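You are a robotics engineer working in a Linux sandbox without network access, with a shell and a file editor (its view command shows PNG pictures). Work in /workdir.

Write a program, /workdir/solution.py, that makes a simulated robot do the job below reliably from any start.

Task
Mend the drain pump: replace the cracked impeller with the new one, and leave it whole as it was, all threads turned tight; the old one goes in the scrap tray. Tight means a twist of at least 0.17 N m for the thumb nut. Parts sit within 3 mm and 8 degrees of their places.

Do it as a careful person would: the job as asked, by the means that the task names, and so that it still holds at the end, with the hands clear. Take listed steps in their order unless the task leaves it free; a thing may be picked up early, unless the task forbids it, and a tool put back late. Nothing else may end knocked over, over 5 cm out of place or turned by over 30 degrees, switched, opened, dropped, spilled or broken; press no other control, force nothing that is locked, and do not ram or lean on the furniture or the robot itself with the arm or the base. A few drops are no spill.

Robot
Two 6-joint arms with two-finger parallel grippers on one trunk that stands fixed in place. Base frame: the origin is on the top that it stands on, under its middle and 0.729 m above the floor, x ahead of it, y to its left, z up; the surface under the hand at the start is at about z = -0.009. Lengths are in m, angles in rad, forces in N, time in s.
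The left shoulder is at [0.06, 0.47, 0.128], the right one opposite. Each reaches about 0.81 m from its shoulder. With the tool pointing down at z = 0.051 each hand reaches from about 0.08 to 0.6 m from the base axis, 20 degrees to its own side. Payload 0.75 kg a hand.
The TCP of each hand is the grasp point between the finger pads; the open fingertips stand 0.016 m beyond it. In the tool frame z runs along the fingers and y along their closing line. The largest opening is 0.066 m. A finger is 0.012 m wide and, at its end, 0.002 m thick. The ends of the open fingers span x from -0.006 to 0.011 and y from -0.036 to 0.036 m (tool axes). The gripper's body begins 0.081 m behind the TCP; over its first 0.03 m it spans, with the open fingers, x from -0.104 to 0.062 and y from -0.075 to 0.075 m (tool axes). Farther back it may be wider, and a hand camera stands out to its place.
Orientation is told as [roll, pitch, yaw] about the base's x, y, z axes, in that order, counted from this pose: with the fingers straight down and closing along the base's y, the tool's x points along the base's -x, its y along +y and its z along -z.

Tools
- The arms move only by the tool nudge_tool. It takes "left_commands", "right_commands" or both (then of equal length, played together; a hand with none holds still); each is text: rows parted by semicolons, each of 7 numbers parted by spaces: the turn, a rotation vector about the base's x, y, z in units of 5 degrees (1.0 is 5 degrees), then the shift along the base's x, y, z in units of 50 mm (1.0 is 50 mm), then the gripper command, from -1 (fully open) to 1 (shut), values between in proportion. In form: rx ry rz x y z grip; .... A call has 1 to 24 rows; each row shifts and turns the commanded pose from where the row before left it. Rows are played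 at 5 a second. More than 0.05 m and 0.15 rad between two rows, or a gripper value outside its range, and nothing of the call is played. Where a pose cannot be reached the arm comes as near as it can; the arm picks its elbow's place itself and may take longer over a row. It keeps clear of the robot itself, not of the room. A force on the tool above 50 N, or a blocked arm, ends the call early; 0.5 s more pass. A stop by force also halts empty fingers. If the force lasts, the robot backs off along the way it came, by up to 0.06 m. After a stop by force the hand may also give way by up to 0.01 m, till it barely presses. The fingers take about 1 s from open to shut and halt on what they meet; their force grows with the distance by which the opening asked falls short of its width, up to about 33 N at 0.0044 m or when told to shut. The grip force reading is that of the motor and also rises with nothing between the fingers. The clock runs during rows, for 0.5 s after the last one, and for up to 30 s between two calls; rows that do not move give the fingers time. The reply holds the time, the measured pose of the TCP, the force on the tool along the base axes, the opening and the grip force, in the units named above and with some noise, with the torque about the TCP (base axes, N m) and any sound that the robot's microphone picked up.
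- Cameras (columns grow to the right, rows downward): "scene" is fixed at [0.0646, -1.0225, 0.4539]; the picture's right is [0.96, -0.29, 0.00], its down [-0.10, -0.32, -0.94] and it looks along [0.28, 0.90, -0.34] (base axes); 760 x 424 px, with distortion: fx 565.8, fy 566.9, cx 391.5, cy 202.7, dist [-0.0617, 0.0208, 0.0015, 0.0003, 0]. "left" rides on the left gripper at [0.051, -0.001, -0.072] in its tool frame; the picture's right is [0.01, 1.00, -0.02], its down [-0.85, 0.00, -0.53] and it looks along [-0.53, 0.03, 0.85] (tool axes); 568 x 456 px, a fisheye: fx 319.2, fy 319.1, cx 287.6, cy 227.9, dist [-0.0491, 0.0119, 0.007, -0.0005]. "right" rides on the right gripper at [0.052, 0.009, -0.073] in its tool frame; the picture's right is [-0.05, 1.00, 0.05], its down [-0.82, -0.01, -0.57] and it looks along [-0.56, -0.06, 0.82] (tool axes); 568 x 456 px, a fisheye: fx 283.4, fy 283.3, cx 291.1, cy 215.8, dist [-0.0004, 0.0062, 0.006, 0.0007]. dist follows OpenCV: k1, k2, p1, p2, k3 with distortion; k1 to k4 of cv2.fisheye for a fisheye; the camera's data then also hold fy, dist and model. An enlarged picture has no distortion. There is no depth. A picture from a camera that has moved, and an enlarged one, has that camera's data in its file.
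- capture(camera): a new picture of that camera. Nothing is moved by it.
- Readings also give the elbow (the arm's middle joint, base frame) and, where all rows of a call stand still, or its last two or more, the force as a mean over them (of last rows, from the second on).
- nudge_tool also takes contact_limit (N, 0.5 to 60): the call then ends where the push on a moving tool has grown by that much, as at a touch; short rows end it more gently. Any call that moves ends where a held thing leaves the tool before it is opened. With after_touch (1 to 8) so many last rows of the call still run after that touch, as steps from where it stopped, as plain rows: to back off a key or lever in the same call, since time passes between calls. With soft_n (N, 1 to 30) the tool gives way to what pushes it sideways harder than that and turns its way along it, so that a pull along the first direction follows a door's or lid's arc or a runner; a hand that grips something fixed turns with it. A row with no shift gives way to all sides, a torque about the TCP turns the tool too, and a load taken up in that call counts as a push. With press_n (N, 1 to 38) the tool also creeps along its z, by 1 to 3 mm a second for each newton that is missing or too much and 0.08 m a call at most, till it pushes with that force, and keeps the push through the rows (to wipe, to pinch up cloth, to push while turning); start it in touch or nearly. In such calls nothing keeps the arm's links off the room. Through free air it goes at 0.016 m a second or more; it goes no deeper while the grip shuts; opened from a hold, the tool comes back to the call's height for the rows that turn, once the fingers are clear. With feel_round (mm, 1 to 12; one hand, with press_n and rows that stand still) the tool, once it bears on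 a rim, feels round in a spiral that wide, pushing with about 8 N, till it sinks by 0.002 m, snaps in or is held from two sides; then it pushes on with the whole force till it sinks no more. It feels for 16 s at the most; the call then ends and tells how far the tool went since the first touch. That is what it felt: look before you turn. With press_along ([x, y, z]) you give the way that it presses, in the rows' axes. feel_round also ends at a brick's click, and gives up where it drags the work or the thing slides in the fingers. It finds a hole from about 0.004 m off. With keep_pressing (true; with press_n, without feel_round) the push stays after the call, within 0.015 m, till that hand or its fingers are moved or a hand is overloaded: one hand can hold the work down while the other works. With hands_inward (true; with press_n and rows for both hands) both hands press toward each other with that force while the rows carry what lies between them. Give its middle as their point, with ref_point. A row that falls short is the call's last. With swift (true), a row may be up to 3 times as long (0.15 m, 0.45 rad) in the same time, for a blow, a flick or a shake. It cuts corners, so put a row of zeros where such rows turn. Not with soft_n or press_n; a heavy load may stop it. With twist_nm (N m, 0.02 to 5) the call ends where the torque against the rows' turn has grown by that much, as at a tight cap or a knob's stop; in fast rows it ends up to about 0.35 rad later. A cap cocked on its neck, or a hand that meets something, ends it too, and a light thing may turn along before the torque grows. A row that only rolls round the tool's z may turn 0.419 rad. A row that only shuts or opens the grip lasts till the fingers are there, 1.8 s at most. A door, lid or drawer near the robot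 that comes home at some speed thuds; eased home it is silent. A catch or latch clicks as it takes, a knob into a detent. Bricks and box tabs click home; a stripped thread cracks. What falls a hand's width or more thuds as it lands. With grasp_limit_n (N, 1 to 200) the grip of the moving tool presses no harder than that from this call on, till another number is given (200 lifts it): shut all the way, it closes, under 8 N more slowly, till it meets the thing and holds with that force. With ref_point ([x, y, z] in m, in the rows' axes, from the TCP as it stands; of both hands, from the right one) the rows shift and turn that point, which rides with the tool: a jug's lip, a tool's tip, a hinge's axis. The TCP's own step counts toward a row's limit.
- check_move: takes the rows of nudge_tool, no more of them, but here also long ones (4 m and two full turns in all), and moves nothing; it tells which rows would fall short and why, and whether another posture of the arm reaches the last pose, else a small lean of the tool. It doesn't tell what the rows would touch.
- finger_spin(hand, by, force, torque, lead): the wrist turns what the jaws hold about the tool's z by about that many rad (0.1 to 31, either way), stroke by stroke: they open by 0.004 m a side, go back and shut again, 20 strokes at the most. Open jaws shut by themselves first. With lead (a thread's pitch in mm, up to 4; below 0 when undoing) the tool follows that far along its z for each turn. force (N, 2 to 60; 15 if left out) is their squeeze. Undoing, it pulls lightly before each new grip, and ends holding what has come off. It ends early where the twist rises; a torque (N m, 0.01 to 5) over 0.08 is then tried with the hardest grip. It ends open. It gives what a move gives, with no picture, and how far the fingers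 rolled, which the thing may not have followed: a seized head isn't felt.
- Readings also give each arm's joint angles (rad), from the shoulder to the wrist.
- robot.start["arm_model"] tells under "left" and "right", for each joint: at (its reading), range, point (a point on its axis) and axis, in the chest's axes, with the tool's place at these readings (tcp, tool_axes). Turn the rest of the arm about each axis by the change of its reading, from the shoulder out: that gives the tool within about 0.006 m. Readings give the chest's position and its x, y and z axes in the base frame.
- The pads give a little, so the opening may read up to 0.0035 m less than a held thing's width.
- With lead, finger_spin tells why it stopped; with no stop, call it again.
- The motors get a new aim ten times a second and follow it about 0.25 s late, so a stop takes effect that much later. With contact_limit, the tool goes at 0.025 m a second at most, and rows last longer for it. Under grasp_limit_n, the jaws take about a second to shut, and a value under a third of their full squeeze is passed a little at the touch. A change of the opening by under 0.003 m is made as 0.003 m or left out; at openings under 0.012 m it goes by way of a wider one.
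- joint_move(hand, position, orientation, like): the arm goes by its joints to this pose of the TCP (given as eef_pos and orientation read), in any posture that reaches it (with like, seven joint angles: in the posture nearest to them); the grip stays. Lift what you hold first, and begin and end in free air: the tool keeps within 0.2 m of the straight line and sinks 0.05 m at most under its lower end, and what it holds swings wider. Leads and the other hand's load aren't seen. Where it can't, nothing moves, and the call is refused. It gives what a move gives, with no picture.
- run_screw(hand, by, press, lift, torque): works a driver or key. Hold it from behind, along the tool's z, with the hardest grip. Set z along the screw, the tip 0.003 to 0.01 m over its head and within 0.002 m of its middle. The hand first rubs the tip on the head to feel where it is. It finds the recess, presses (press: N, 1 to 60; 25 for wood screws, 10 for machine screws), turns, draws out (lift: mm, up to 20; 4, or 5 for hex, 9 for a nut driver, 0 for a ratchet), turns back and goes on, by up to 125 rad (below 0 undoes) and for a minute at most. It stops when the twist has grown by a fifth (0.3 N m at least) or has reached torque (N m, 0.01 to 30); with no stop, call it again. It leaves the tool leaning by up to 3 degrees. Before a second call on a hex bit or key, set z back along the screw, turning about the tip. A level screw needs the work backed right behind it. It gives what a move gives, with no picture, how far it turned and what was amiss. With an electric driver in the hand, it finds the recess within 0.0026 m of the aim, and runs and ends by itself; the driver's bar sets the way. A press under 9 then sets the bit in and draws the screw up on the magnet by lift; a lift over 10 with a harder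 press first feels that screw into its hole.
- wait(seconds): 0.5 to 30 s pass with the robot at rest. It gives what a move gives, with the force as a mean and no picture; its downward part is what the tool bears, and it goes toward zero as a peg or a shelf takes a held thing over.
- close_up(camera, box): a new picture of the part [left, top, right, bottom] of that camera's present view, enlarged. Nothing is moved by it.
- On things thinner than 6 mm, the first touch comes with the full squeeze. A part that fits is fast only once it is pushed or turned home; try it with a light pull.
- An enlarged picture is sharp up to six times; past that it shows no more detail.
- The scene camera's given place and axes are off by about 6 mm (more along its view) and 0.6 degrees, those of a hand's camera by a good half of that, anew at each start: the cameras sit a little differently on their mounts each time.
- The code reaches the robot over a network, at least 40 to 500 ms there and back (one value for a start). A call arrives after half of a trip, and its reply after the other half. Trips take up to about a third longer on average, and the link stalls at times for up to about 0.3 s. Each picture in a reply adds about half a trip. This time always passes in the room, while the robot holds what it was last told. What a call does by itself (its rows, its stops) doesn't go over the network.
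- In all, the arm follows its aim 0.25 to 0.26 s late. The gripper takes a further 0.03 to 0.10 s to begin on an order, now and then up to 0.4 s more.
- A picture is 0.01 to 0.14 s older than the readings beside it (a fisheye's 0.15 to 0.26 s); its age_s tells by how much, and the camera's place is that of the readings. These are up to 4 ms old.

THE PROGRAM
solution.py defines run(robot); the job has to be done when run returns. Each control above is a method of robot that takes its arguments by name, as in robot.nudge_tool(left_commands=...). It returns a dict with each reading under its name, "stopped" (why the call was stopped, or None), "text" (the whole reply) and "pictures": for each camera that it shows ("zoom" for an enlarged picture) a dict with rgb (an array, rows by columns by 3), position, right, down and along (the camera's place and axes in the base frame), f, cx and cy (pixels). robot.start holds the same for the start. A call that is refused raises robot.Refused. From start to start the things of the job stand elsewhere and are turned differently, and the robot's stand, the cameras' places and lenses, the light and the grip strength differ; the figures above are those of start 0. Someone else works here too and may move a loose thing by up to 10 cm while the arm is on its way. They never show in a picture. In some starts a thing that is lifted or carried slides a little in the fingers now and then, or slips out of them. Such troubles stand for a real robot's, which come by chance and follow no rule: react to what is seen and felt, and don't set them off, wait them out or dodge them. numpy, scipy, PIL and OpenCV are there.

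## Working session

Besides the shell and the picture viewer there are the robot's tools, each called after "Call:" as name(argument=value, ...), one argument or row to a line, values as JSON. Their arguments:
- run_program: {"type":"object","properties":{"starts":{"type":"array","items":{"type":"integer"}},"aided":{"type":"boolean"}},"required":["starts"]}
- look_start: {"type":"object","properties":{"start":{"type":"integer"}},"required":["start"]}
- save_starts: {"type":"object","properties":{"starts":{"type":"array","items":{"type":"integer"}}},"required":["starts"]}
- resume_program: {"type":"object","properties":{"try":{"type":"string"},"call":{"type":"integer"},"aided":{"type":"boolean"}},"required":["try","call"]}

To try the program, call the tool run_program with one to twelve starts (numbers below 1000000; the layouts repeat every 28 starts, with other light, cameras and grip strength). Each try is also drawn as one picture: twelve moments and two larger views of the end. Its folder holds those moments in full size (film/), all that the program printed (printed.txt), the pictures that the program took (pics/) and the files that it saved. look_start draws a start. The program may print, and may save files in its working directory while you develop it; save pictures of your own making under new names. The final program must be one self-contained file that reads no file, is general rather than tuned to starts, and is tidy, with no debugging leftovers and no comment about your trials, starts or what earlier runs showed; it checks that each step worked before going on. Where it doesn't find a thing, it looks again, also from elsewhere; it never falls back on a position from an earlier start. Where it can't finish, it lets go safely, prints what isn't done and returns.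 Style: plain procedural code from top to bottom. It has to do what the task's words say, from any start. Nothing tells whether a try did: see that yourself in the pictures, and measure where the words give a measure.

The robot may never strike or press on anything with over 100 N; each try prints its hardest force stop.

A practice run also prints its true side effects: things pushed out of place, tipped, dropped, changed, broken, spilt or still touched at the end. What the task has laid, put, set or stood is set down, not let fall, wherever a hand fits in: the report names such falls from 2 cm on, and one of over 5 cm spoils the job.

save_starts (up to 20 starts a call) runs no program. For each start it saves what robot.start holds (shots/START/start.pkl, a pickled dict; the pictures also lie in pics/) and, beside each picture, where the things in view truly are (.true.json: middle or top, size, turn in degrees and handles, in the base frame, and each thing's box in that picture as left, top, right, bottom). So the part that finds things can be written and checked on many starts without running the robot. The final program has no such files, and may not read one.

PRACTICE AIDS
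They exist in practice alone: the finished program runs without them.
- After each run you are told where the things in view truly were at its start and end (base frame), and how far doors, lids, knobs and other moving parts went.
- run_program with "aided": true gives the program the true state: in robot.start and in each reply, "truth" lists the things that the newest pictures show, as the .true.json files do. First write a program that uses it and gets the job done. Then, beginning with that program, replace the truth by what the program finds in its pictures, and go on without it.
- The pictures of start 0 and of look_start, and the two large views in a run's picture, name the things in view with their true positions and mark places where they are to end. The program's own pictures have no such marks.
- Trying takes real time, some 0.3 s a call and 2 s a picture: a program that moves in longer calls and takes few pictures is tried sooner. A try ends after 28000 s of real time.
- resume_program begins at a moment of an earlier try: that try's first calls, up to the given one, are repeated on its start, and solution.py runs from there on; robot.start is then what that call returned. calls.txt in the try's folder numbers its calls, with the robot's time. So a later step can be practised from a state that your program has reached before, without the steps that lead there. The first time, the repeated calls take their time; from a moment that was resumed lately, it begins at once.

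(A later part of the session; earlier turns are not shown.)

```bash
cd /workdir && cat src/e_look.py src/f_find.py
```

```text
# ---------------------------------------------------------------- looking with the hands' cameras

# How far a fit may stray from its guess: across, in height, in tilt and in turn.
FREE = (0.02, 0.02, 5 * DEG, 5 * DEG)


def mm(job):
    """The length, in metres, of a model's millimetre."""
    return job["x"][SCALE] * MM


def pump_pose(job, x=None):
    place = (job["x"] if x is None else x)[PUMP]
    return level(place[:3], place[3])


def pump_shape(job, without=None, vague=None):
    """The motor with what is fitted to it. An impeller, which may turn, and the vague part only hide what is behind them."""
    pieces = list(MOTOR)
    for name, part in PARTS.items():
        if name != without and name in job["fitted"] + [vague]:
            own = placed(part["pieces"], pose(part["seat"]))
            pieces += [dict(p, edges=[], sides=[]) for p in own] if name == vague or "impeller" in name else own
    return shape(pieces, job["x"][SCALE])


def part_shape(job, name):
    return shape(TRAY) if name == "tray" else shape(PARTS[name]["pieces"], job["x"][SCALE])


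def seat(job, name):
    return pump_pose(job) @ pose(np.array(PARTS[name]["seat"]) * mm(job))


def zoom(job, arm, points, margin):
    """An enlarged picture of these points (camera frame) and the margin round them."""
    points = points[points[:, 2] > 0.02]
    if not len(points):
        points = np.array([[0, 0, 0.1]])
    flat, extra = points[:, :2] / points[:, 2:], margin / points[:, 2:]
    low, high = np.clip((flat - extra).min(axis=0), -1.2, 1.0), np.clip((flat + extra).max(axis=0), -1.0, 1.2)
    corners = pixels(arm["lens"], np.array([[a[0], b[1], 1] for a in (low, high) for b in (low, high)]))
    first = np.array([corners[:2, 0].max(), corners[::2, 1].max()])
    last = np.array([corners[2:, 0].min(), corners[1::2, 1].min()])
    frame = np.array(arm["lens"]["rgb"].shape[1::-1]) - 1
    first = np.clip(np.minimum(first, (first + last) / 2 - 20), 0, frame - 40)
    last = np.clip(last, first + 40, frame)
    reply = job["robot"].close_up(camera=arm["name"], box=[int(v) for v in np.r_[first, last]])
    return prepared(reply["pictures"]["zoom"])


def in_the_way(job, arm, held=True, pump=None):
    """What may hide a thing from the hand's camera: the fingers nearby, what they hold, and the pump."""
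    view = inv(camera_pose(job, arm))
    blockers = [(finger_shape(either["gap"]), view @ tool_pose(job, either)) for either in job["arms"].values()
                if size(minus(either["read"], arm["read"])[:3]) < 0.15]
    if held and arm["holds"]:
        blockers.append((part_shape(job, arm["holds"]), view @ tool_pose(job, arm) @ arm["hold"]))
    if pump:
        blockers.append((pump, view @ pump_pose(job)))
    return blockers


def calibrate_camera(job, arm):
    """Finds the camera's true place on the hand from the outline of the fingers."""
    for gap, yaw in ((WIDEST, 0.0), (0.05, -0.6), (WIDEST, -1.2)):
        glide(job, arm, [hand((0.22, 0.24 * arm["side"], 0.28), yaw * arm["side"])])
        set_fingers(job, arm, gap)
        back, fingers = inv(arm["camera"]), finger_shape(arm["gap"])
        picture = zoom(job, arm, apply(back, fingers["edges"][:, :3][fingers["edges"][:, 2] > 0]), 0.012)
        guesses = [shifted(back, UP * depth * MM) for depth in range(-24, 25, 2)]
        fits = search(picture, fingers, guesses, UP, 0.015, (), (4 * MM, 4 * MM, 0.12 * DEG, 0.12 * DEG), keep=4)
        if fits and fits[0]["score"] > 0.75:
            show(job, "fingers", picture, fingers, fits[0])  #D
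            log("camera", minus(inv(fits[0]["pose"]), arm["camera"]) * 1000)  #D
            arm["camera"] = inv(fits[0]["pose"])
            return
    raise RuntimeError(f"the {arm['name']} camera does not show its fingers clearly")


def learn(job, arm, found, may_have_moved):
    """Corrects the calibration and the pump's place by a fit of the pump (a Kalman step)."""
    start, spread = job["x"], job["spread"].copy()
    offsets = SLOTS[arm["name"]] + np.arange(6)
    spread[offsets, offsets] += 0.0003 ** 2
    # A refitted housing and cover sit a little aside on their studs, so the pump then fits its model less well.
    doubt = 16 if "new impeller" in job["fitted"] and "housing" in job["fitted"] else 1

    def surprise(x):
        expected = inv(camera_pose(job, arm, x)) @ pump_pose(job, x)
        return minus(found["pose"], pose(expected[:3, 3] * start[SCALE] / x[SCALE], expected[:3, :3]))

    for loose in ([True] if may_have_moved else [False, True]):
        spread[PUMP, PUMP] += loose * np.diag([0.02, 0.02, 0.0001, 0.2]) ** 2
        x = start
        for _ in range(3):
            miss = surprise(x)
            H = np.transpose([(miss - surprise(x + step)) / 1e-6 for step in 1e-6 * np.eye(len(x))])
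            noise = np.linalg.inv(found["info"] + np.eye(6)) + 0.0007 ** 2 * H[:, offsets] @ H[:, offsets].T
            weight = np.linalg.inv(H @ spread @ H.T + doubt * noise)
            miss = miss + H @ (x - start)
            x = start + spread @ H.T @ weight @ miss
        log("   learn", arm["name"], loose, "chi %.1f" % (miss @ weight @ miss), "pump", x[PUMP].round(4), "scale %.4f" % x[SCALE], (x[offsets] * 1000).round(0))  #D
        if miss @ weight @ miss < (80 if loose else 60 / doubt):
            spread -= spread @ H.T @ weight @ H @ spread
            job["x"], job["spread"] = x, (spread + spread.T) / 2
            return True
    return False


def fit_pump(job, arm, span, turn=42 * DEG, vague=None):
    """The fit of the pump within span and turn of where it was, or None."""
    model, blockers = pump_shape(job, vague=vague), in_the_way(job, arm)
    view, was = inv(camera_pose(job, arm)), pump_pose(job)
    picture = zoom(job, arm, apply(view @ was, model["edges"][:, :3]), span)
    tiles = np.arange(-(span // 0.05), span // 0.05 + 1) * 0.06
    turns = np.arange(-1, 2) * 2.5 * DEG if span < 0.015 else np.arange(-turn, turn + DEG, 6 * DEG)
    guesses = [view @ shifted(was, (x, y, 0)) @ level((0, 0, 0), angle) for x in tiles for y in tiles for angle in turns]
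    fits = search(picture, model, guesses, view[:3, 2], min(span, 0.04), blockers, FREE, 2 if span < 0.015 else 6)
    if fits and span >= 0.015:
        fits = [fit(picture, model, fits[0]["pose"], blockers, tie(UP, *FREE))]
    if fits: show(job, "pump", picture, model, fits[0], blockers)  #D
    return fits[0] if fits and fits[0]["score"] > 0.55 and fits[0]["count"] > 50 else None


def look_at_pump(job, arm, span=0.008, may_have_moved=True, **options):
    """Looks for the pump within span of where it was, and learns from the sight. Whether it is there."""
    found = fit_pump(job, arm, span, **options)
    return bool(found) and found["count"] > 100 * may_have_moved and learn(job, arm, found, may_have_moved)


def calibrate_arm(job, arm):
    """Looks at the pump from several sides, which shows how the joints' readings are off and how large the parts are."""
    side, seen = arm["side"], 0
    for x, y, z, yaw in ((0.0, 0.11, 0.27, 0.2), (-0.05, 0.05, 0.21, -0.5), (0.03, 0.08, 0.21, 1.6),
                         (0.0, 0.04, 0.185, 0.5), (-0.02, 0.08, 0.25, 0.9), (0.02, 0.1, 0.23, 0.0)):
        if seen < 4:
            glide(job, arm, [hand(pump_pose(job)[:3, 3] + (x, y * side, z), -yaw * side)])
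            seen += look_at_pump(job, arm, 0.012 if seen > 1 else 0.035, False) or look_at_pump(job, arm, 0.11)
    if seen < 4:
        raise RuntimeError(f"the {arm['name']} camera does not show the pump clearly")


# ---------------------------------------------------------------- finding loose things and free places

LOOSE = (0.01, 0.008, 10 * DEG, 10 * DEG)
HELD = (3 * MM, 3 * MM, 4 * DEG, 4 * DEG)
BOARD = 0.011
TWINS = {"old impeller": "new impeller", "new impeller": "old impeller", "left nut": "right nut", "right nut": "left nut"}


def travel(job, arm, goal):
    """Goes to goal round the robot's mast, at a height at which the fingers, and what they hold, clear the pump."""
    now = tool_pose(job, arm)
    hang = max(FINGERTIP, arm["hold"][2, 3] if arm["holds"] else 0)
    top = max([STUD_TOP] + [PARTS[name]["seat"][2] + PARTS[name]["top"] for name in job["fitted"]])
    height = pump_pose(job)[2, 3] + top * mm(job) + hang + 0.018
    legs = [[now], [goal]]
    if size(goal[:2, 3] - now[:2, 3]) > 0.012 or size(minus(goal, now)[3:]) > 0.15:
        for leg in legs:
            place = leg[0][:3, 3]
            if place[2] < height - 0.003:
                leg.append(shifted(leg[-1], UP * (height - place[2])))
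            if size(place[:2]) < 0.15:
                leg.append(shifted(leg[-1], unit(place * (1, 1, 0)) * (0.19 - size(place[:2]))))
    glide(job, arm, legs[0][1:] + legs[1][::-1])


def rest(job, arm):
    now, goal = tool_pose(job, arm), hand((0.2, 0.3 * arm["side"], 0.29), -0.7 * arm["side"])
    if size(hand_angles(arm, now)[1]) > 0.7:
        glide(job, arm, [now @ pose(-UP * 0.08), goal], pace=0.02)
    elif size(minus(goal, now)[:3]) > 0.03:
        travel(job, arm, goal)


def take_turn(job, name):
    """The arm of that name, with the other one out of its way."""
    rest(job, job["arms"]["left" if name == "right" else "right"])
    return job["arms"][name]


def overlook(job, arm, spot, reach):
    """A picture from high above, past anything in the fingers, of what lies within reach of a spot on the table."""
    yaw, ahead = (-arm["side"] * np.pi / 2, -0.04) if arm["holds"] else (heading(arm, spot), 0.05)
    x, y = np.clip(spot[:2] - ahead * rot(UP * yaw)[:2, 0], (0.12, -0.33), (0.33, 0.33))
    travel(job, arm, hand((x, arm["side"] * max(arm["side"] * y, 0.02), 0.28), yaw))
    if not arm["holds"]:
        set_fingers(job, arm, WIDEST)
    return zoom(job, arm, apply(inv(camera_pose(job, arm)), spot + ring(reach, 0, count=12)[:, :3]), 0)


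def sight_pump(job, arm, span, turn=42 * DEG):
    """Looks for the pump in its place, then within span and turn of it, then without trusting the part that is worked on."""
    return look_at_pump(job, arm) or any(look_at_pump(job, arm, span, turn=turn, vague=vague) for vague in (None, job["part"]))


def see_pump(job, arm):
    """Brings the pump's place up to date; a pump that is far from where it was interrupts the step."""
    was = pump_pose(job)
    if not sight_pump(job, arm, 0.035):
        raise InterruptedError("the pump is not to be seen in its place")
    if size(minus(pump_pose(job), was) * [1, 1, 1, 0.05, 0.05, 0.05]) > 0.015:
        raise InterruptedError("the pump has moved")


def find_pump(job, arm):
    for x, y, turn in ((0, 0.03, 42), (-0.06, 0.1, 180), (0.06, 0.1, 180)):
        overlook(job, arm, pump_pose(job)[:3, 3] + (x, y * arm["side"], 0), 0.1)
        if sight_pump(job, arm, 0.11, turn * DEG):
            return
    raise RuntimeError("the pump cannot be found standing upright")


def turned(T, name, span, step):
    """T turned about its own axis by up to span each way, as far as its symmetry tells turns apart."""
    turns = PARTS[name]["turns"] if name in PARTS else 2
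    span = min(span, np.pi / turns) if turns else 0
    count = int(np.ceil(span / step))
    return [T @ level((0, 0, 0), angle) for angle in np.linspace(-span, span, 2 * count + 1)]


def radius_of(model):
    return float(np.linalg.norm(model["edges"][:, :2], axis=1).max())


def match(job, arm, name, guesses, span, turn, slack, picture=None):
    """The best fit of a thing within span and turn of the guessed poses; "at" is its pose in the base frame."""
    model, view = part_shape(job, name), inv(camera_pose(job, arm))
    blockers, up = in_the_way(job, arm, arm["holds"] != name, pump_shape(job, name)), view[:3, 2]
    picture = picture or zoom(job, arm, apply(view @ guesses[0], model["edges"][:, :3]), span)
    radius = radius_of(model) * picture["f"] / max((view @ guesses[0])[2, 3], 0.03)
    cell = int(np.clip(radius / 22, 2, 6))
    starts = [view @ T for guess in guesses for T in turned(guess, name, turn, 1.8 * cell / radius)]
    fits = search(picture, model, starts, up, span, blockers, slack, 3 + len(guesses) // 2, cell)
    if fits and "nut" in name and radius > 90:
        model = shape(KNURLED_NUT, job["x"][SCALE])
        starts = [fits[0]["pose"] @ level((0, 0, 0), angle * DEG) for angle in range(0, 360, 3)]
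        fits = search(picture, model, starts, up, 1.2 * MM, blockers, slack)
    if not fits:
        return {"score": 0.0, "at": guesses[0], "picture": picture}
    starts = [pose(fits[0]["pose"][:3, 3] * far, fits[0]["pose"][:3, :3]) for far in (0.97, 0.985, 1, 1.015, 1.03)]
    best = max(fits[:1] + search(picture, model, starts, up, 1 * MM, blockers, slack, 5, 2), key=lambda f: f["score"])
    show(job, name, picture, model, best, blockers)  #D
    share = min(best["count"] / (0.2 * len(model["edges"])), 1)
    return dict(best, at=inv(view) @ best["pose"], score=best["score"] * share, picture=picture)


def tint(colours):
    logs = np.log(np.asarray(colours, float) + 10)
    return logs - logs.mean(axis=-1, keepdims=True)


def is_twin(job, name, found):
    """Whether a match is the other part of the same shape: the other nut by its place, an impeller by its colour."""
    other = TWINS.get(name)
    if "impeller" in name:
        hub = pixels(found["picture"], apply(found["pose"], ring(5.7, 21)[:, :3] * mm(job)))
        seen = np.median(tint(sample(found["picture"]["rgb"], hub)), axis=0)
        own = job["tints"].setdefault(name, seen)
        if other in job["tints"] and size(seen - job["tints"][other]) < size(seen - own) - 0.1:
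            return True
    return other in job["lying"] and size(found["at"][:2, 3] - job["lying"][other][:2, 3]) < 0.012


def locate(job, arm, name, T, span=0.012):
    """Looks whether a loose thing lies within span of T, flat or aslant, and notes how it lies."""
    found = match(job, arm, name, [T], span, 8 * DEG, LOOSE)
    if found["score"] < 0.7:
        flat = level(np.r_[T[:2, 3], pump_pose(job)[2, 3]], yaw_of(T))
        slants = [plus(flat, np.r_[-UP * 0.003, axis]) for axis in ring(0.38, 0, count=8)[:, :3]] * (name != "tray")
        again = match(job, arm, name, [flat, shifted(flat, -UP * BOARD)] + slants, span, 30 * DEG, LOOSE, found["picture"])
        found = max(found, again, key=lambda f: f["score"])
    log("   locate", name, "%.2f" % found["score"], found["at"][:3, 3].round(4), "yaw %.1f tilt %.1f" % (yaw_of(found["at"]) / DEG, tilt_of(found["at"]) / DEG))  #D
    if found["score"] < 0.55 or is_twin(job, name, found):
        return False
    job["lying"][name] = found["at"] if tilt_of(found["at"]) > 3 * DEG else level(found["at"][:3, 3], yaw_of(found["at"]))
    return True


def hunt(job, arm, name, last):
    """Searches the table for a loose thing, first round the pose last and then farther off."""
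    model, z = part_shape(job, name), pump_pose(job)[2, 3]
    spots = [np.array([x, y * arm["side"], z]) for x in (0.08, 0.22, 0.36) for y in (0.0, 0.15, 0.3)]
    for spot in [np.r_[last[:2, 3], z]] + sorted(spots, key=lambda s: size(s - last[:3, 3])):
        picture = overlook(job, arm, spot, 0.12 + radius_of(model))
        view, blockers = inv(camera_pose(job, arm)), in_the_way(job, arm, pump=pump_shape(job))
        radius = radius_of(model) * picture["f"] / apply(view, spot)[2]
        tiles = [level(spot + (x, y, 0), yaw_of(last)) for x in (-0.09, -0.03, 0.03, 0.09) for y in (-0.09, -0.03, 0.03, 0.09)]
        cell = 2 if radius < 40 else 3
        starts = [view @ T for tile in tiles for T in turned(tile, name, np.pi, 2.5 * cell / radius)]
        tried = []
        for found in search(picture, model, starts, view[:3, 2], 0.035, blockers, LOOSE, 24, cell):
            T = inv(view) @ found["pose"]
            if found["score"] > 0.25 and len(tried) < 4 and all(size(T[:3, 3] - other) > 0.012 for other in tried):
                show(job, "hunt " + name, picture, model, found, blockers)  #D
                tried.append(T[:3, 3])
                if locate(job, arm, name, T):
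                    return
    raise RuntimeError(f"the {name} cannot be found lying upright")


def see_hold(job, arm):
    """Measures how the held part sits in the fingers."""
    name, tool = arm["holds"], tool_pose(job, arm)
    found = match(job, arm, name, [tool @ arm["hold"]], 5 * MM, 3 * DEG, HELD)
    if found["score"] < 0.65:
        pads = tool @ pose(UP * 0.011)
        slid = [pads @ pose(UP * down * MM, rot((0, angle * DEG, 0))) @ inv(pads) @ tool @ arm["hold"]
                for down in (0, 4) for angle in (0, -7, 7, -14, 14, -22, 22)]
        found = max(found, match(job, arm, name, slid, 8 * MM, 9 * DEG, HELD), key=lambda f: f["score"])
    if found["score"] < 0.5:
        raise InterruptedError(f"the {name} is not to be seen in the fingers")
    log("   hold", name, (minus(inv(tool) @ found["at"], arm["hold"]) * 1000).round(1))  #D
    arm["hold"] = inv(tool) @ found["at"]


def see_seated(job, arm, name, height=0.0):
    """The pose, counted from its seat, of a part that is about height above it. None if it is not there."""
    guesses = [shifted(seat(job, name), UP * (height + more * MM)) for more in (0, -2, 2, 4)]
    found = match(job, arm, name, guesses, 4 * MM, 30 * DEG if "impeller" in name else 2 * DEG, HELD)
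    T = inv(seat(job, name)) @ found["at"]
    log("   seated", name, "%.2f" % found["score"], (T[:3, 3] * 1000).round(2), "yaw %.1f tilt %.1f" % (yaw_of(T) / DEG, tilt_of(T) / DEG))  #D
    return T if found["score"] > 0.5 and size(T[:2, 3]) < 4 * MM and not is_twin(job, name, found) else None


def see_studs(job, arm, name):
    """A part's seat in the pump's frame as its studs show it; the loose parts round them may sit a little aside."""
    home = pose(np.array(PARTS[name]["seat"]) * mm(job))
    model = shape([p for side in STUDS if side * home[1, 3] >= 0 for p in STUDS[side]], job["x"][SCALE])
    T, blockers = inv(camera_pose(job, arm)) @ pump_pose(job), in_the_way(job, arm)
    blockers += [(part_shape(job, other), inv(camera_pose(job, arm)) @ seat(job, other)) for other in job["fitted"]]
    picture = zoom(job, arm, apply(T, model["edges"][model["edges"][:, 2] > 0.1, :3]), 0.012)
    fits = search(picture, model, [T], T[:3, 2], 2 * MM, blockers, (2 * MM, 0.1 * MM, 0.01 * DEG, 1 * DEG))
    if fits: show(job, "studs", picture, model, fits[0], blockers); log("   studs", (minus(inv(T) @ fits[0]["pose"] @ home, home) * 1000).round(2))  #D
    return inv(T) @ fits[0]["pose"] @ home if fits and fits[0]["score"] > 0.5 else home


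def obstacles(job, name):
    """Points on the mast, the pump and the loose things, but for the one named."""
    points = [ring(0.04 if z < 0.09 else 0.025, z, count=16)[:, :3] for z in np.arange(0, 0.3, 0.02)]
    points.append(apply(pump_pose(job), pump_shape(job, name)["edges"][::2, :3]))
    points += [apply(T, part_shape(job, other)["edges"][::2, :3]) for other, T in job["lying"].items() if other != name]
    return np.vstack(points)


def clearance(points, tool, gap):
    """How far the fingers, the camera and the gripper's body stay from these points."""
    own, half = apply(inv(tool), points) / MM, gap / 2 / MM
    boxes = [(-8, 12, half + 9, -2, 15.8), (-15, 16, half + 19, -24, -2), (-30, 24, half + 42, -81, -24),
             (25, 80, 28, -100, -52), (-104, 62, 75, -200, -81)]
    outside = [np.maximum(np.maximum((x0, -y, z0) - own, own - (x1, y, z1)), 0) for x0, x1, y, z0, z1 in boxes]
    return float(np.linalg.norm(outside, axis=2).min()) * MM


def grasp_pose(job, name, T, yaw, lean=0.0):
    """The tool's pose that has the part at T between the pads, the fingers pointing outward by lean."""
    tips = apply(T, UP * (PARTS[name]["tips"] * mm(job) + 0.004 * abs(lean)))
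    R = swing(UP, T[:3, 2]) @ rot(UP * yaw) @ rot((0, -lean, 0)) @ FINGERS_DOWN
    return pose(tips, R) @ pose((-NUT_AXIS if "nut" in name else -PAD_MIDDLE, 0, -FINGERTIP))


def open_round(job, name):
    return min(PARTS[name]["width"] * mm(job) + 0.012, WIDEST)


def way_to_hold(job, arm, name, T):
    """The yaw and lean with which the hand best takes a part at T, so that it also reaches the part's seat."""
    points, home = obstacles(job, name), seat(job, name)
    least = float(np.clip((distance(arm, home[:3, 3]) - 0.5) / 0.25, 0.35 * (name == "old impeller"), 0.4)) * ("nut" not in name)
    if name in ("cover", "housing"):
        usual, turns = heading(arm, home[:3, 3]) + wrap(yaw_of(T) - yaw_of(home)), (0, -0.2, 0.2, -0.4, 0.4)
    elif name in job["fitted"]:
        usual, turns = yaw_of(home) - arm["side"] * 80 * DEG, (0,)
    else:
        usual, turns = heading(arm, T[:3, 3]), np.arange(-9, 10) * 0.3
    ways = []
    for turn in turns:
        for lean in (least, max(least, 0.15), max(least, 0.3)):
            room = clearance(points, grasp_pose(job, name, T, usual + turn, lean), open_round(job, name))
            ways.append((min(room / MM, 12) - abs(turn) - 8 * lean, usual + turn, lean, room))
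    log("   way", name, np.round(max(ways), 3), "usual %.2f" % usual)  #D
    return max(ways)[1:]


def free_place(job, arm, name, wish):
    """A pose for a part on bare board, as near to wish (in the pump's frame) as there is room for it and the hand."""
    pump, cell = pump_pose(job), 0.004
    middle = apply(pump, (0, 0.17 * arm["side"], 0))
    picture = overlook(job, arm, middle, 0.17)
    steps = np.arange(-45, 46) * cell
    grid = middle + np.stack(np.meshgrid(steps, steps, [0], indexing="ij"), axis=-1).reshape(-1, 3)
    points = apply(inv(camera_pose(job, arm)), grid)
    uv = pixels(picture, points)
    seen = ((uv > 0) & (uv < np.array(picture["rgb"].shape[1::-1]) - 1)).all(axis=1)
    for model, T in in_the_way(job, arm, pump=pump_shape(job)):
        seen &= ~hidden(model, apply(inv(T), points), inv(T)[:3, 3], 1 * MM)
    colours = sample(cv2.blur(picture["rgb"], (5, 5)), uv).astype(float)
    board = np.median(colours[seen & (np.abs(apply(inv(pump), grid)[:, :2]) < (0.1, 0.2)).all(axis=1)], axis=0)
    light = colours.sum(axis=1) / board.sum()
    bare = seen & (np.linalg.norm(tint(colours) - tint(board), axis=1) < 0.17) & (light > 0.45) & (light < 1.4)
    bare = np.pad(bare.reshape(len(steps), -1)[1:-1, 1:-1], 1).astype(np.uint8)
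    room = cv2.distanceTransform(bare, cv2.DIST_L2, 5) * cell
    cv2.imwrite("d%04d_bare.jpg" % DEV["calls"], cv2.resize(np.hstack([colours.reshape(91, 91, 3), colours.reshape(91, 91, 3) * bare[..., None]])[::-1, ::-1, ::-1].astype(np.uint8), None, fx=3, fy=3))  #D
    outline, others = part_shape(job, name)["edges"][::4, :3], obstacles(job, name)
    ranked = []
    for spot in grid[room.ravel() > 0.02][::3]:
        cells = np.clip(np.round((apply(level(spot - middle, yaw_of(pump)), outline)) / cell).astype(int) + 45, 0, 90)
        spare = min(room[cells[:, 0], cells[:, 1]].min(), 0.016)
        if spare > 0:
            ranked.append((size(spot - apply(pump, wish)) - 4 * spare, level(spot, yaw_of(pump))))
    yaw, lean, _ = way_to_hold(job, arm, name, seat(job, name))
    for _, T in sorted(ranked, key=lambda r: r[0]):
        if clearance(others, grasp_pose(job, name, T, yaw, lean), open_round(job, name)) > 0.012:
            log("   place", name, apply(inv(pump), T[:3, 3]).round(3))  #D
            return T, yaw
    raise RuntimeError(f"there is no free place for the {name}")
```

```bash
cd /workdir && cat src/g_handle.py src/h_nuts.py src/y_job.py src/z_dev.py
```

```text
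# ---------------------------------------------------------------- handling parts

def shut_on(job, arm, name, T):
    """Shuts the fingers on the part that lies at T."""
    set_fingers(job, arm, 0)
    state(job, arm, "shut")  #D
    if abs(arm["gap"] + 1.5 * MM - PARTS[name]["width"] * mm(job)) > 3.5 * MM:
        ease(job, arm, open_round(job, name))
        raise InterruptedError(f"the fingers missed the {name}")
    arm["holds"], arm["hold"] = name, inv(tool_pose(job, arm)) @ T


def line_up(job, arm, goal, tip, height):
    """Brings the tool about height above goal, near enough for a descent to steer the rest."""
    for _ in range(3):
        miss = miss_of(job, arm, goal, tip)
        if size(miss[:2]) < 3 * MM and size(miss[3:5]) < 1.3 * DEG and abs(miss[5]) < 0.7 * DEG and -miss[2] > 0.6 * height:
            break
        glide(job, arm, [shifted(goal, UP * (height + 0.012)), shifted(goal, UP * height)])


def reach_down(job, arm, name, grasp):
    """Lowers the open fingers round a part."""
    line_up(job, arm, grasp, FINGERTIP, 0.032)
    if creep(job, arm, grasp, stride=0.009) > 2.5 * MM:
        raise InterruptedError(f"the fingers met something above the {name}")
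    settle(job, arm, grasp, FINGERTIP, 1 * MM)


def back_off(job, arm):
    glide(job, arm, [shifted(tool_pose(job, arm), UP * 0.035)], pace=0.012)


def holding_at(arm, T, yaw):
    """The tool's pose that has the held part at T, turned as near to yaw as the part's symmetry allows."""
    turns = PARTS[arm["holds"]]["turns"]
    turn = wrap(yaw - hand_angles(arm, T @ inv(arm["hold"]))[0])
    return T @ level((0, 0, 0), turn - wrap(turn, 2 * np.pi / turns) if turns else turn) @ inv(arm["hold"])


def pick_up(job, arm, name):
    for _ in range(5):
        T = job["lying"][name]
        yaw, lean, room = way_to_hold(job, arm, name, T)
        travel(job, arm, shifted(grasp_pose(job, name, T, yaw, lean), UP * 0.035))
        set_fingers(job, arm, open_round(job, name))
        if not locate(job, arm, name, T):
            hunt(job, arm, name, T)
        elif size(minus(job["lying"][name], T)[:3]) < 0.008 and T[:3, 2] @ job["lying"][name][:3, 2] > 0.998:
            reach_down(job, arm, name, grasp_pose(job, name, job["lying"][name], yaw, lean))
            shut_on(job, arm, name, job["lying"][name])
            del job["lying"][name]
            glide(job, arm, [shifted(tool_pose(job, arm), UP * 0.02)], pace=0.008)
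            see_hold(job, arm)
            return
    raise InterruptedError(f"the {name} does not lie still")


def set_down(job, arm, T, yaw):
    name = arm["holds"]
    travel(job, arm, holding_at(arm, shifted(T, UP * 0.035), yaw))
    see_hold(job, arm)
    goal, foot = holding_at(arm, T, yaw), arm["hold"][2, 3]
    line_up(job, arm, goal, foot, 0.03)
    if creep(job, arm, shifted(goal, UP * 2 * MM), foot, 0.01) < 1 * MM:
        creep(job, arm, shifted(goal, -UP * 0.02), foot, 2.5 * MM, 3, 2 * MM)
    job["lying"][name] = tool_pose(job, arm) @ arm["hold"]
    log("   set down", (minus(job["lying"][name], T)[:3] * 1000).round(1))  #D
    ease(job, arm, open_round(job, name))
    back_off(job, arm)
    if not locate(job, arm, name, job["lying"][name]):
        hunt(job, arm, name, job["lying"][name])


def hold_down(job, arm):
    """Bears on the motor's flange with the shut fingertips, the hand leaning away from the other one."""
    pump, spot = pump_pose(job), np.array([19, 36, 68]) * mm(job)
    slant = pose(R=rot(UP * (1 + yaw_of(pump) / 2)) @ rot((0, 48 * DEG, 0)) @ FINGERS_DOWN) @ pose(-UP * FINGERTIP)
    set_fingers(job, arm, 0)
    for back, height in ((0.05, 0.02), (0, 0.018)):
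        glide(job, arm, [shifted(slant, apply(pump, spot) + UP * height) @ pose(-UP * back)], pace=0.01 + back / 2)
        found = fit_pump(job, arm, 0.02, turn=6 * DEG)
        if not found:
            raise InterruptedError("the motor is not to be seen from the side")
        log("   side view", (minus(camera_pose(job, arm) @ found["pose"] @ pose(spot), pump @ pose(spot)) * 1000).round(1))  #D
        pump = camera_pose(job, arm) @ found["pose"]
    left = creep(job, arm, shifted(slant, apply(pump, spot) - UP * 8 * MM), stride=4 * MM, force=4)
    if not 2 * MM < left < 14 * MM:
        raise InterruptedError("the fingers missed the motor's flange")
    push(job, arm, 33)


def draw_off(job, arm):
    """Lifts the held part off its shaft or studs, or lowers it again if the pump comes along. Whether it came off."""
    name, start = arm["holds"], tool_pose(job, arm)
    ease(job, arm)
    clear = shifted(start, UP * (PARTS[name]["pin"] * mm(job) + 0.004 - (inv(seat(job, name)) @ start @ arm["hold"])[2, 3]))
    if "impeller" in name:
        left = drive(job, arm, clear, FINGERTIP, 56)
    else:
        left = creep(job, arm, clear, stride=(3 if "nut" in name else 6) * MM, leeway=0.7 * MM)
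    if left > 1 * MM and name in ("cover", "housing"):
        left = drive(job, arm, clear, FINGERTIP, 20)
    job["fitted"].remove(name)
    if left < 1 * MM and (arm["force"][2] > -7 or look_at_pump(job, arm, may_have_moved=False)):
        return True
    job["fitted"].append(name)
    log("   STAYS ON", name, left)  #D
    if tool_pose(job, arm)[2, 3] > start[2, 3] + 1 * MM:
        creep(job, arm, start, stride=3 * MM, force=2, leeway=1 * MM)
    return False


def reach_fitted(job, arm, name):
    """Lowers the open fingers round a part on the pump. Gives its pose, counted from its seat."""
    yaw, lean, _ = way_to_hold(job, arm, name, seat(job, name))
    set_fingers(job, arm, open_round(job, name))
    travel(job, arm, shifted(grasp_pose(job, name, seat(job, name), yaw, lean), UP * 0.035))
    see_pump(job, arm)
    seated = see_seated(job, arm, name)
    if seated is None:
        raise InterruptedError(f"the {name} is not to be seen on the pump")
    seated = level(seated[:3, 3], yaw_of(seated))
    reach_down(job, arm, name, grasp_pose(job, name, seat(job, name) @ seated, yaw, lean))
    return seated


def take_off(job, arm, name):
    seated = reach_fitted(job, arm, name)
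    if "nut" in name:
        off = unscrew(job, arm, name, seated[2, 3])
    else:
        shut_on(job, arm, name, seat(job, name) @ seated)
        if "impeller" in name:
            hold_down(job, job["arms"]["left"])
        off = draw_off(job, arm)
        take_turn(job, arm["name"])
    if not off:
        raise InterruptedError(f"the {name} does not come off")
    see_hold(job, arm)


def put_on(job, arm):
    """Lowers the held part over its shaft or studs, down to its seat or, a nut, to the thread."""
    name = arm["holds"]
    pin, wide = PARTS[name]["pin"] * mm(job), name in ("cover", "housing")
    yaw = yaw_of(pump_pose(job)) - arm["side"] * 80 * DEG
    aside = wide * rot(UP * heading(arm, pump_pose(job)[:3, 3])) @ (0.0, -0.05 * arm["side"], 0)
    for x, y in ((0, 0), (0, 0), (0.7, 0), (-0.7, 0), (0, 0.7), (0, -0.7)):
        travel(job, arm, holding_at(arm, shifted(seat(job, name), aside + UP * (pin + 0.03)), yaw))
        see_pump(job, arm)
        home = see_studs(job, arm, name) @ pose((x * MM, y * MM, 0))
        if wide:
            glide(job, arm, [holding_at(arm, shifted(seat(job, name), UP * (pin + height)), yaw) for height in (0.03, 0.022)])
            look_at_pump(job, arm, may_have_moved=False)
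        see_hold(job, arm)
        goal, foot = holding_at(arm, pump_pose(job) @ home, yaw), arm["hold"][2, 3]
        line_up(job, arm, shifted(goal, UP * pin), foot, 0.02)
        begun = shifted(goal, UP * (pin - 5 * MM))
        if creep(job, arm, begun, foot, 4.5 * MM) < 2 * MM or "impeller" in name and drive(job, arm, begun, foot, 20) < 1.5 * MM:
            break
        ease(job, arm)
        back_off(job, arm)
    else:
        raise InterruptedError(f"the {name} does not go on")
    if "nut" in name:
        creep(job, arm, goal, foot, 2 * MM, 3, 1 * MM)
    else:
        creep(job, arm, shifted(goal, UP * 2 * MM), foot, 6 * MM, leeway=1 * MM)
        drive(job, arm, shifted(goal, -UP * 6 * MM), foot, 38 if "impeller" in name else 14)
    log("   put on", name, (miss_of(job, arm, goal, foot) * 1000).round(1))  #D
    job["fitted"].append(name)
    ease(job, arm, open_round(job, name))

# ---------------------------------------------------------------- the thumb nuts

PITCH = 1.0 * MM
FLAT = 24 * DEG
# Twists in N m: up to SLACK a nut runs freely. It is turned to FIRM or, where the pads do not hold that, to TIGHT,
# which still leaves a margin over the 0.17 that is asked for.
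SLACK, TIGHT, FIRM = 0.09, 0.25, 0.31


def regrip_nut(job, arm, name, height, way):
    """Rolls the open hand back against way, looks how the nut stands on its stud and takes it by two flats. Gives its height."""
    roll(job, arm, -way * (WRIST_END - 0.2))
    seated = see_seated(job, arm, name, height)
    if seated is None:
        see_pump(job, arm)
        seated = see_seated(job, arm, name, height)
    if seated is None:
        raise InterruptedError(f"the {name} is not to be seen on its stud")
    T = seat(job, name) @ level(seated[:3, 3], yaw_of(seated))
    turn = wrap(yaw_of(T) + FLAT - hand_angles(arm, tool_pose(job, arm))[0] - way * 0.1, np.pi / 4) + way * 0.1
    if abs(turn) > 0.05:
        roll(job, arm, wrist_angle(arm) + turn)
    settle(job, arm, grasp_pose(job, name, T, hand_angles(arm, tool_pose(job, arm))[0]), 0.012, 0.8 * MM)
    shut_on(job, arm, name, T)
    return seated[2, 3]


def turn_nut(job, arm, by, **limits):
    return roll(job, arm, wrist_angle(arm) + by, PITCH * by / (2 * np.pi), **limits)


def spin_nut(job, arm, way):
    """Turns the held nut to the end of the wrist's range, if it runs freely. Whether it did."""
    free = turn_nut(job, arm, way * 0.08) < SLACK or turn_nut(job, arm, way * 0.03) < SLACK
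    if free:
        turn_nut(job, arm, way * WRIST_END - wrist_angle(arm), twist_nm=0.16)
    return free


def keep_still(job, arm, newtons):
    """Bears harder on the held nut if the pump has turned along with it. Gives the force with which it bears."""
    facing = yaw_of(pump_pose(job))
    see_pump(job, arm)
    if abs(wrap(yaw_of(pump_pose(job)) - facing)) < 3.5 * DEG:
        return newtons
    if newtons > 20:
        raise RuntimeError(f"the pump turns along with the {arm['holds']}")
    push(job, arm, newtons + 8)
    return newtons + 8


def loosen(job, arm):
    """Turns the held nut back in small steps till it gives, bearing on it to keep the pump still."""
    newtons = 8
    push(job, arm, newtons)
    for _ in range(6):
        if max(turn_nut(job, arm, 0.08), turn_nut(job, arm, 0.08)) < SLACK + 0.02:
            break
        newtons = keep_still(job, arm, newtons)
    ease(job, arm)


def unscrew(job, arm, name, height):
    """Undoes the nut between the open fingers till a light pull lifts it off its stud. Whether it came off."""
    ease(job, arm)
    for stroke in range(14):
        height = regrip_nut(job, arm, name, height, 1)
        if stroke == 0 and height < 2 * PITCH or not spin_nut(job, arm, 1) and height < 2 * PITCH:
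            loosen(job, arm)
            spin_nut(job, arm, 1)
        if height > 3.6 * PITCH and draw_off(job, arm):
            return True
        ease(job, arm, open_round(job, name))
    return False


def tighten(job, arm):
    """Turns the held nut on in small steps, bearing on it to keep the pump still. Whether it came tight in this stroke."""
    newtons, step, twists = 10, 0.03, [0.0]
    see_pump(job, arm)
    push(job, arm, newtons)
    while wrist_angle(arm) - step > -WRIST_END - 0.1:
        twists.append(turn_nut(job, arm, -step))
        firm = sum(twist > 0.14 for twist in twists)
        enough = np.interp(firm, (8, 20), (FIRM, TIGHT))
        if twists[-1] > enough + 0.07 or min(twists[-1], np.mean(twists[-2:])) > enough:
            log("   TIGHT", np.round(twists[-12:], 2), "rub %.3f" % arm["rub"], firm)  #D
            return True
        step = min(2 * step, 0.2 if twists[-1] < SLACK else 0.06)
        if twists[-1] > 0.14 and firm % 3 == 0:
            newtons = keep_still(job, arm, newtons)
    return False


def screw_down(job, arm, name, height):
    """Runs the nut between the open fingers down its thread and turns it tight."""
    for _ in range(14):
        height = regrip_nut(job, arm, name, height, -1)
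        push(job, arm, 3)
        tight = not (height > 1.9 * PITCH and spin_nut(job, arm, -1)) and tighten(job, arm)
        ease(job, arm, open_round(job, name))
        if tight:
            return
    raise InterruptedError(f"the {name} does not run down its thread")


# ---------------------------------------------------------------- the job

def new_job(robot):
    start = robot.start
    spread = np.diag(ARM_SPREAD * 2 + [0.03, 0.1, 0.1, 0.008, 0.5]) ** 2
    job = {"robot": robot, "arms": {}, "x": np.r_[np.zeros(36), 0.96, 0.25, 0.0, 0.005, 0.0], "spread": spread,
           "fitted": ["old impeller", "housing", "cover", "left nut", "right nut"], "part": None,
           "lying": {}, "places": {}, "tints": {}}
    chest = pose(start["chest position"], squared(np.transpose(start["chest axes"])))
    for name, side in (("left", 1), ("right", -1)):
        model = start["arm_model"][name]
        job["arms"][name] = {"name": name, "side": side, "model": model, "chest": chest, "lens": start["pictures"][name],
                             "shoulder": apply(chest, model["point"][1]), "trim": np.zeros(6), "lead": np.zeros(6),
                             "rub": 0.06, "grip": -1.0, "holds": None, "hold": None}
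    take_readings(job, start)
    for arm in job["arms"].values():
        lens = arm["lens"]
        arm["camera"] = inv(arm["read"]) @ pose(lens["position"], squared(np.c_[lens["right"], lens["down"], lens["along"]]))
    return job


def survey(job):
    """Calibrates both arms on the pump, and finds the new impeller and the tray."""
    if "tray" in job["lying"]: return  #D
    left, right = job["arms"]["left"], job["arms"]["right"]
    for arm in (left, right):
        aim_anew(job, arm)
        calibrate_camera(job, arm)
    for x, y, yaw in ((0.22, -0.12, 0.3), (0.16, -0.06, 0.8), (0.3, -0.1, 1.3)):
        glide(job, right, [hand((x, y, 0.3), yaw, (0.15, 0.35, 0))])
        if look_at_pump(job, right, 0.11):
            break
    else:
        raise RuntimeError("the pump cannot be found")
    calibrate_arm(job, right)
    hunt(job, right, "new impeller", pump_pose(job) @ pose((-0.07, -0.14, 0)))
    hunt(job, right, "tray", pump_pose(job) @ pose((0.04, -0.22, 0)))
    calibrate_arm(job, take_turn(job, "left"))


def take(job, arm, name):
    """Gets a part into the hand, from wherever it is."""
    if name in job["fitted"]:
        take_off(job, arm, name)
    elif name in job["lying"]:
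        pick_up(job, arm, name)


def lay_aside(job, arm, name):
    if name not in job["places"]:
        job["places"][name] = free_place(job, arm, name, ASIDE[name])
    take(job, arm, name)
    set_down(job, arm, *job["places"][name])


def see_tray(job, arm):
    """The pose of the tray's floor."""
    overlook(job, arm, job["lying"]["tray"][:3, 3], 0.1)
    if not locate(job, arm, "tray", job["lying"]["tray"]):
        hunt(job, arm, "tray", job["lying"]["tray"])
    return level(np.r_[job["lying"]["tray"][:2, 3], pump_pose(job)[2, 3] + 0.004], yaw_of(job["lying"]["tray"]))


def scrap(job, arm, name):
    take(job, arm, name)
    tray = see_tray(job, arm)
    set_down(job, arm, shifted(tray, (-0.008, 0, 0)), np.pi / 2 + wrap(yaw_of(tray), np.pi))
    if (np.abs(apply(inv(see_tray(job, arm)), job["lying"][name][:3, 3])) > (0.028, 0.043, 0.016)).any():
        raise InterruptedError(f"the {name} does not lie in the tray")


def refit(job, arm, name):
    if "nut" in name and name in job["fitted"]:
        screw_down(job, arm, name, reach_fitted(job, arm, name)[2, 3])
    else:
        take(job, arm, name)
        put_on(job, arm)
        if "nut" in name:
            screw_down(job, arm, name, 5 * MM)
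    back_off(job, arm)
    see_pump(job, arm)
    seated = see_seated(job, arm, name)
    if seated is None:
        raise InterruptedError(f"the {name} is not to be seen in its place")
    if seated[2, 3] > (1 if "impeller" in name else 2) * MM or tilt_of(seated) > 4 * DEG:
        take_off(job, arm, name)
        raise InterruptedError(f"the {name} did not go home")


def recover(job, arm, name):
    """After an interruption: brings the hand clear, and finds out anew where the pump and the part are."""
    for either in job["arms"].values():
        aim_anew(job, either)
    take_turn(job, arm["name"])
    last = tool_pose(job, arm) @ arm["hold"] if arm["holds"] else job["lying"].get(name, seat(job, name))
    if not arm["holds"] or name in job["fitted"] or not gripping(job, arm):
        ease(job, arm, open_round(job, name))
    back_off(job, arm)
    find_pump(job, arm)
    if not arm["holds"]:
        job["lying"].pop(name, None)
        job["fitted"] = [other for other in job["fitted"] if other != name]
        if any(see_seated(job, arm, name, height * MM) is not None for height in range(0, int(PARTS[name]["pin"]), 8)):
            job["fitted"].append(name)
        else:
            hunt(job, arm, name, last)


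def let_go(job, arm):
    """Frees the hand and brings it clear: a loose part is set down on the board, one on the pump stays there."""
    name = arm["holds"]
    if name and name not in job["fitted"] and gripping(job, arm):
        set_down(job, arm, *free_place(job, arm, name, (0, 0.14 * arm["side"], 0)))
    elif name:
        ease(job, arm, open_round(job, name))
    rest(job, arm)


ASIDE = {"left nut": (0.1, 0.14, 0), "right nut": (0.09, -0.1, 0), "cover": (0.04, 0.21, 0), "housing": (-0.05, 0.2, 0)}
STEPS = [(lay_aside, "left", "left nut"), (lay_aside, "right", "right nut"), (lay_aside, "left", "cover"),
         (lay_aside, "left", "housing"), (scrap, "right", "old impeller"), (refit, "right", "new impeller"),
         (refit, "left", "housing"), (refit, "left", "cover"), (refit, "left", "left nut"), (refit, "right", "right nut")]


def carry_out(job, step, arm, name):
    """Does one step, and takes it up again after an interruption."""
    job["part"] = name
    for attempt in range(6):
        try:
            if attempt:
                checkpoint(job, "r%d.%d" % (job["done"], attempt))  #D
                recover(job, arm, name)
            step(job, take_turn(job, arm["name"]), name)
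            return
        except (InterruptedError, job["robot"].Refused) as trouble:
            print(f"Interrupted at the {name}: {trouble}")
            log("TROUBLE", name, trouble)  #D
    raise RuntimeError(f"too many interruptions at the {name}")


def stand_clear(job):
    for arm in job["arms"].values():
        for _ in range(3):
            try:
                aim_anew(job, arm)
                let_go(job, arm)
                break
            except (RuntimeError, InterruptedError, job["robot"].Refused) as trouble:
                print(f"The {arm['name']} hand is not clear yet: {trouble}")


def run(robot):
    robot = Counted(robot)  #D
    job, to_do = new_job(robot), list(STEPS)
    to_do = to_do[job.setdefault("done", 0):]  #D
    try:
        survey(job)
        while to_do:
            job["done"] = len(STEPS) - len(to_do); checkpoint(job, "s%d" % job["done"])  #D
            step, side, name = to_do[0]
            carry_out(job, step, job["arms"][side], name)
            del to_do[0]
        print("The new impeller is in, the pump is closed with both nuts tight, and the old impeller lies in the tray.")
    except (RuntimeError, InterruptedError, robot.Refused) as trouble:
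        print(f"Stopped: {trouble}. Not done:", ", ".join(f"{step.__name__.replace('_', ' ')} the {name}" for step, _, name in to_do))
    checkpoint(job, "end")  #D
    after_job(job)  #D
    stand_clear(job)
import os, pickle, time, base64  #D
np.set_printoptions(precision=4, suppress=True, linewidth=200)  #D
DEV = {"n": 0, "calls": 0, "trace": [], "t0": time.time(), "truth": None}  #D
def log(*a):  #D
    with open("log.txt", "a") as f: print("[%d]" % DEV["calls"], *a, file=f)  #D
def trace(job, arm, reply):  #D
    DEV["trace"].append((DEV["calls"], arm["name"], arm["aim"].copy(), arm["q"].copy(), arm["force"], arm["torque"], arm["gap"], arm["holds"]))  #D
def state(job, arm, tag=""):  #D
    T = inv(pump_pose(job)) @ tool_pose(job, arm) @ pose((0, 0, FINGERTIP))  #D
    log("  *", tag, arm["name"], "tip", (T[:3, 3] / mm(job)).round(1), "lean", (T[:2, 2] / DEG).round(1), "F", arm["force"], "M", arm["torque"], "gap", arm["gap"], "lead", ((arm["aim"] - arm["q"] - sag(arm, arm["q"])) * 1000).round(0))  #D
def tell(*names):  #D
    for t in DEV["truth"] or []:  #D
        if any(n in t["name"] for n in names) and "centre" in t: log("   TRUE", t["name"], t["centre"], t.get("yaw"), t.get("tilt"), t.get("foot_top_z"), t["size"])  #D
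def show(job, tag, picture, model, found, blockers=()):  #D
    DEV["n"] += 1  #D
    im = picture["rgb"][:, :, ::-1].copy()  #D
    rows = visible(picture, model, found["pose"], blockers)  #D
    if len(rows):  #D
        _, uv, n = projected(picture, rows, found["pose"]); o, st = edges_across(picture, uv, n, 3)  #D
        for (u, v), g in zip(uv, (st * (abs(o) < 1.3)).max(1) > .25): cv2.circle(im, (int(u * 16), int(v * 16)), 12, (0, 255, 0) if g else (0, 0, 255), -1, cv2.LINE_AA, 4)  #D
    name = "d%04d_%03d_%s" % (DEV["calls"], DEV["n"], tag.replace(" ", "_"))  #D
    cv2.putText(im, "%.2f %d" % (found["score"], found["count"]), (5, 40), 0, .7, (0, 255, 255), 2)  #D
    cv2.imwrite(name + ".jpg", im, [cv2.IMWRITE_JPEG_QUALITY, 85])  #D
    meta = {k: picture[k] for k in ("f", "cx", "cy", "position")}  #D
    with open("views.pkl", "ab") as f: pickle.dump(dict(name=name, tag=tag, meta=meta, found=found, scale=job["x"][SCALE], fitted=list(job["fitted"]), blockers=[({k: m[k] for k in ("faces", "first")}, T) for m, T in blockers]), f)  #D
    log("  saw", name, "score %.2f" % found["score"], found["count"])  #D
def checkpoint(job, tag):  #D
    log("CHECKPOINT", tag, "real %.0f s" % (time.time() - DEV["t0"]), "clock", DEV.get("clock"), "pump", job["x"][PUMP])  #D
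    keep = dict(job, robot=None, arms={k: dict(a, lens=dict(a["lens"], rgb=np.zeros(a["lens"]["rgb"].shape[:2] + (0,)))) for k, a in job["arms"].items()})  #D
    with open("states.pkl", "ab") as f: pickle.dump((DEV["calls"], tag, keep), f)  #D
    pickle.dump(DEV["trace"], open("trace.pkl", "wb"))  #D
class Counted:  #D
    def __init__(s, robot): s.r = robot; s.start = robot.start; s.Refused = robot.Refused  #D
    def __getattr__(s, k):  #D
        def f(**a):  #D
            DEV["calls"] += 1  #D
            r = getattr(s.r, k)(**a)  #D
            DEV["truth"] = r.get("truth"); DEV["clock"] = r.get("clock", DEV.get("clock"))  #D
            extra = [l for l in r["text"].split("\n") if not l.startswith(("left_", "right_", "chest", "clock", "left joints", "right joints", "stops so far"))]  #D
            if extra and k not in ("close_up", "capture"): log("TEXT", k, extra)  #D
            return r  #D
        return f  #D
def after_job(job): pass  #D
```

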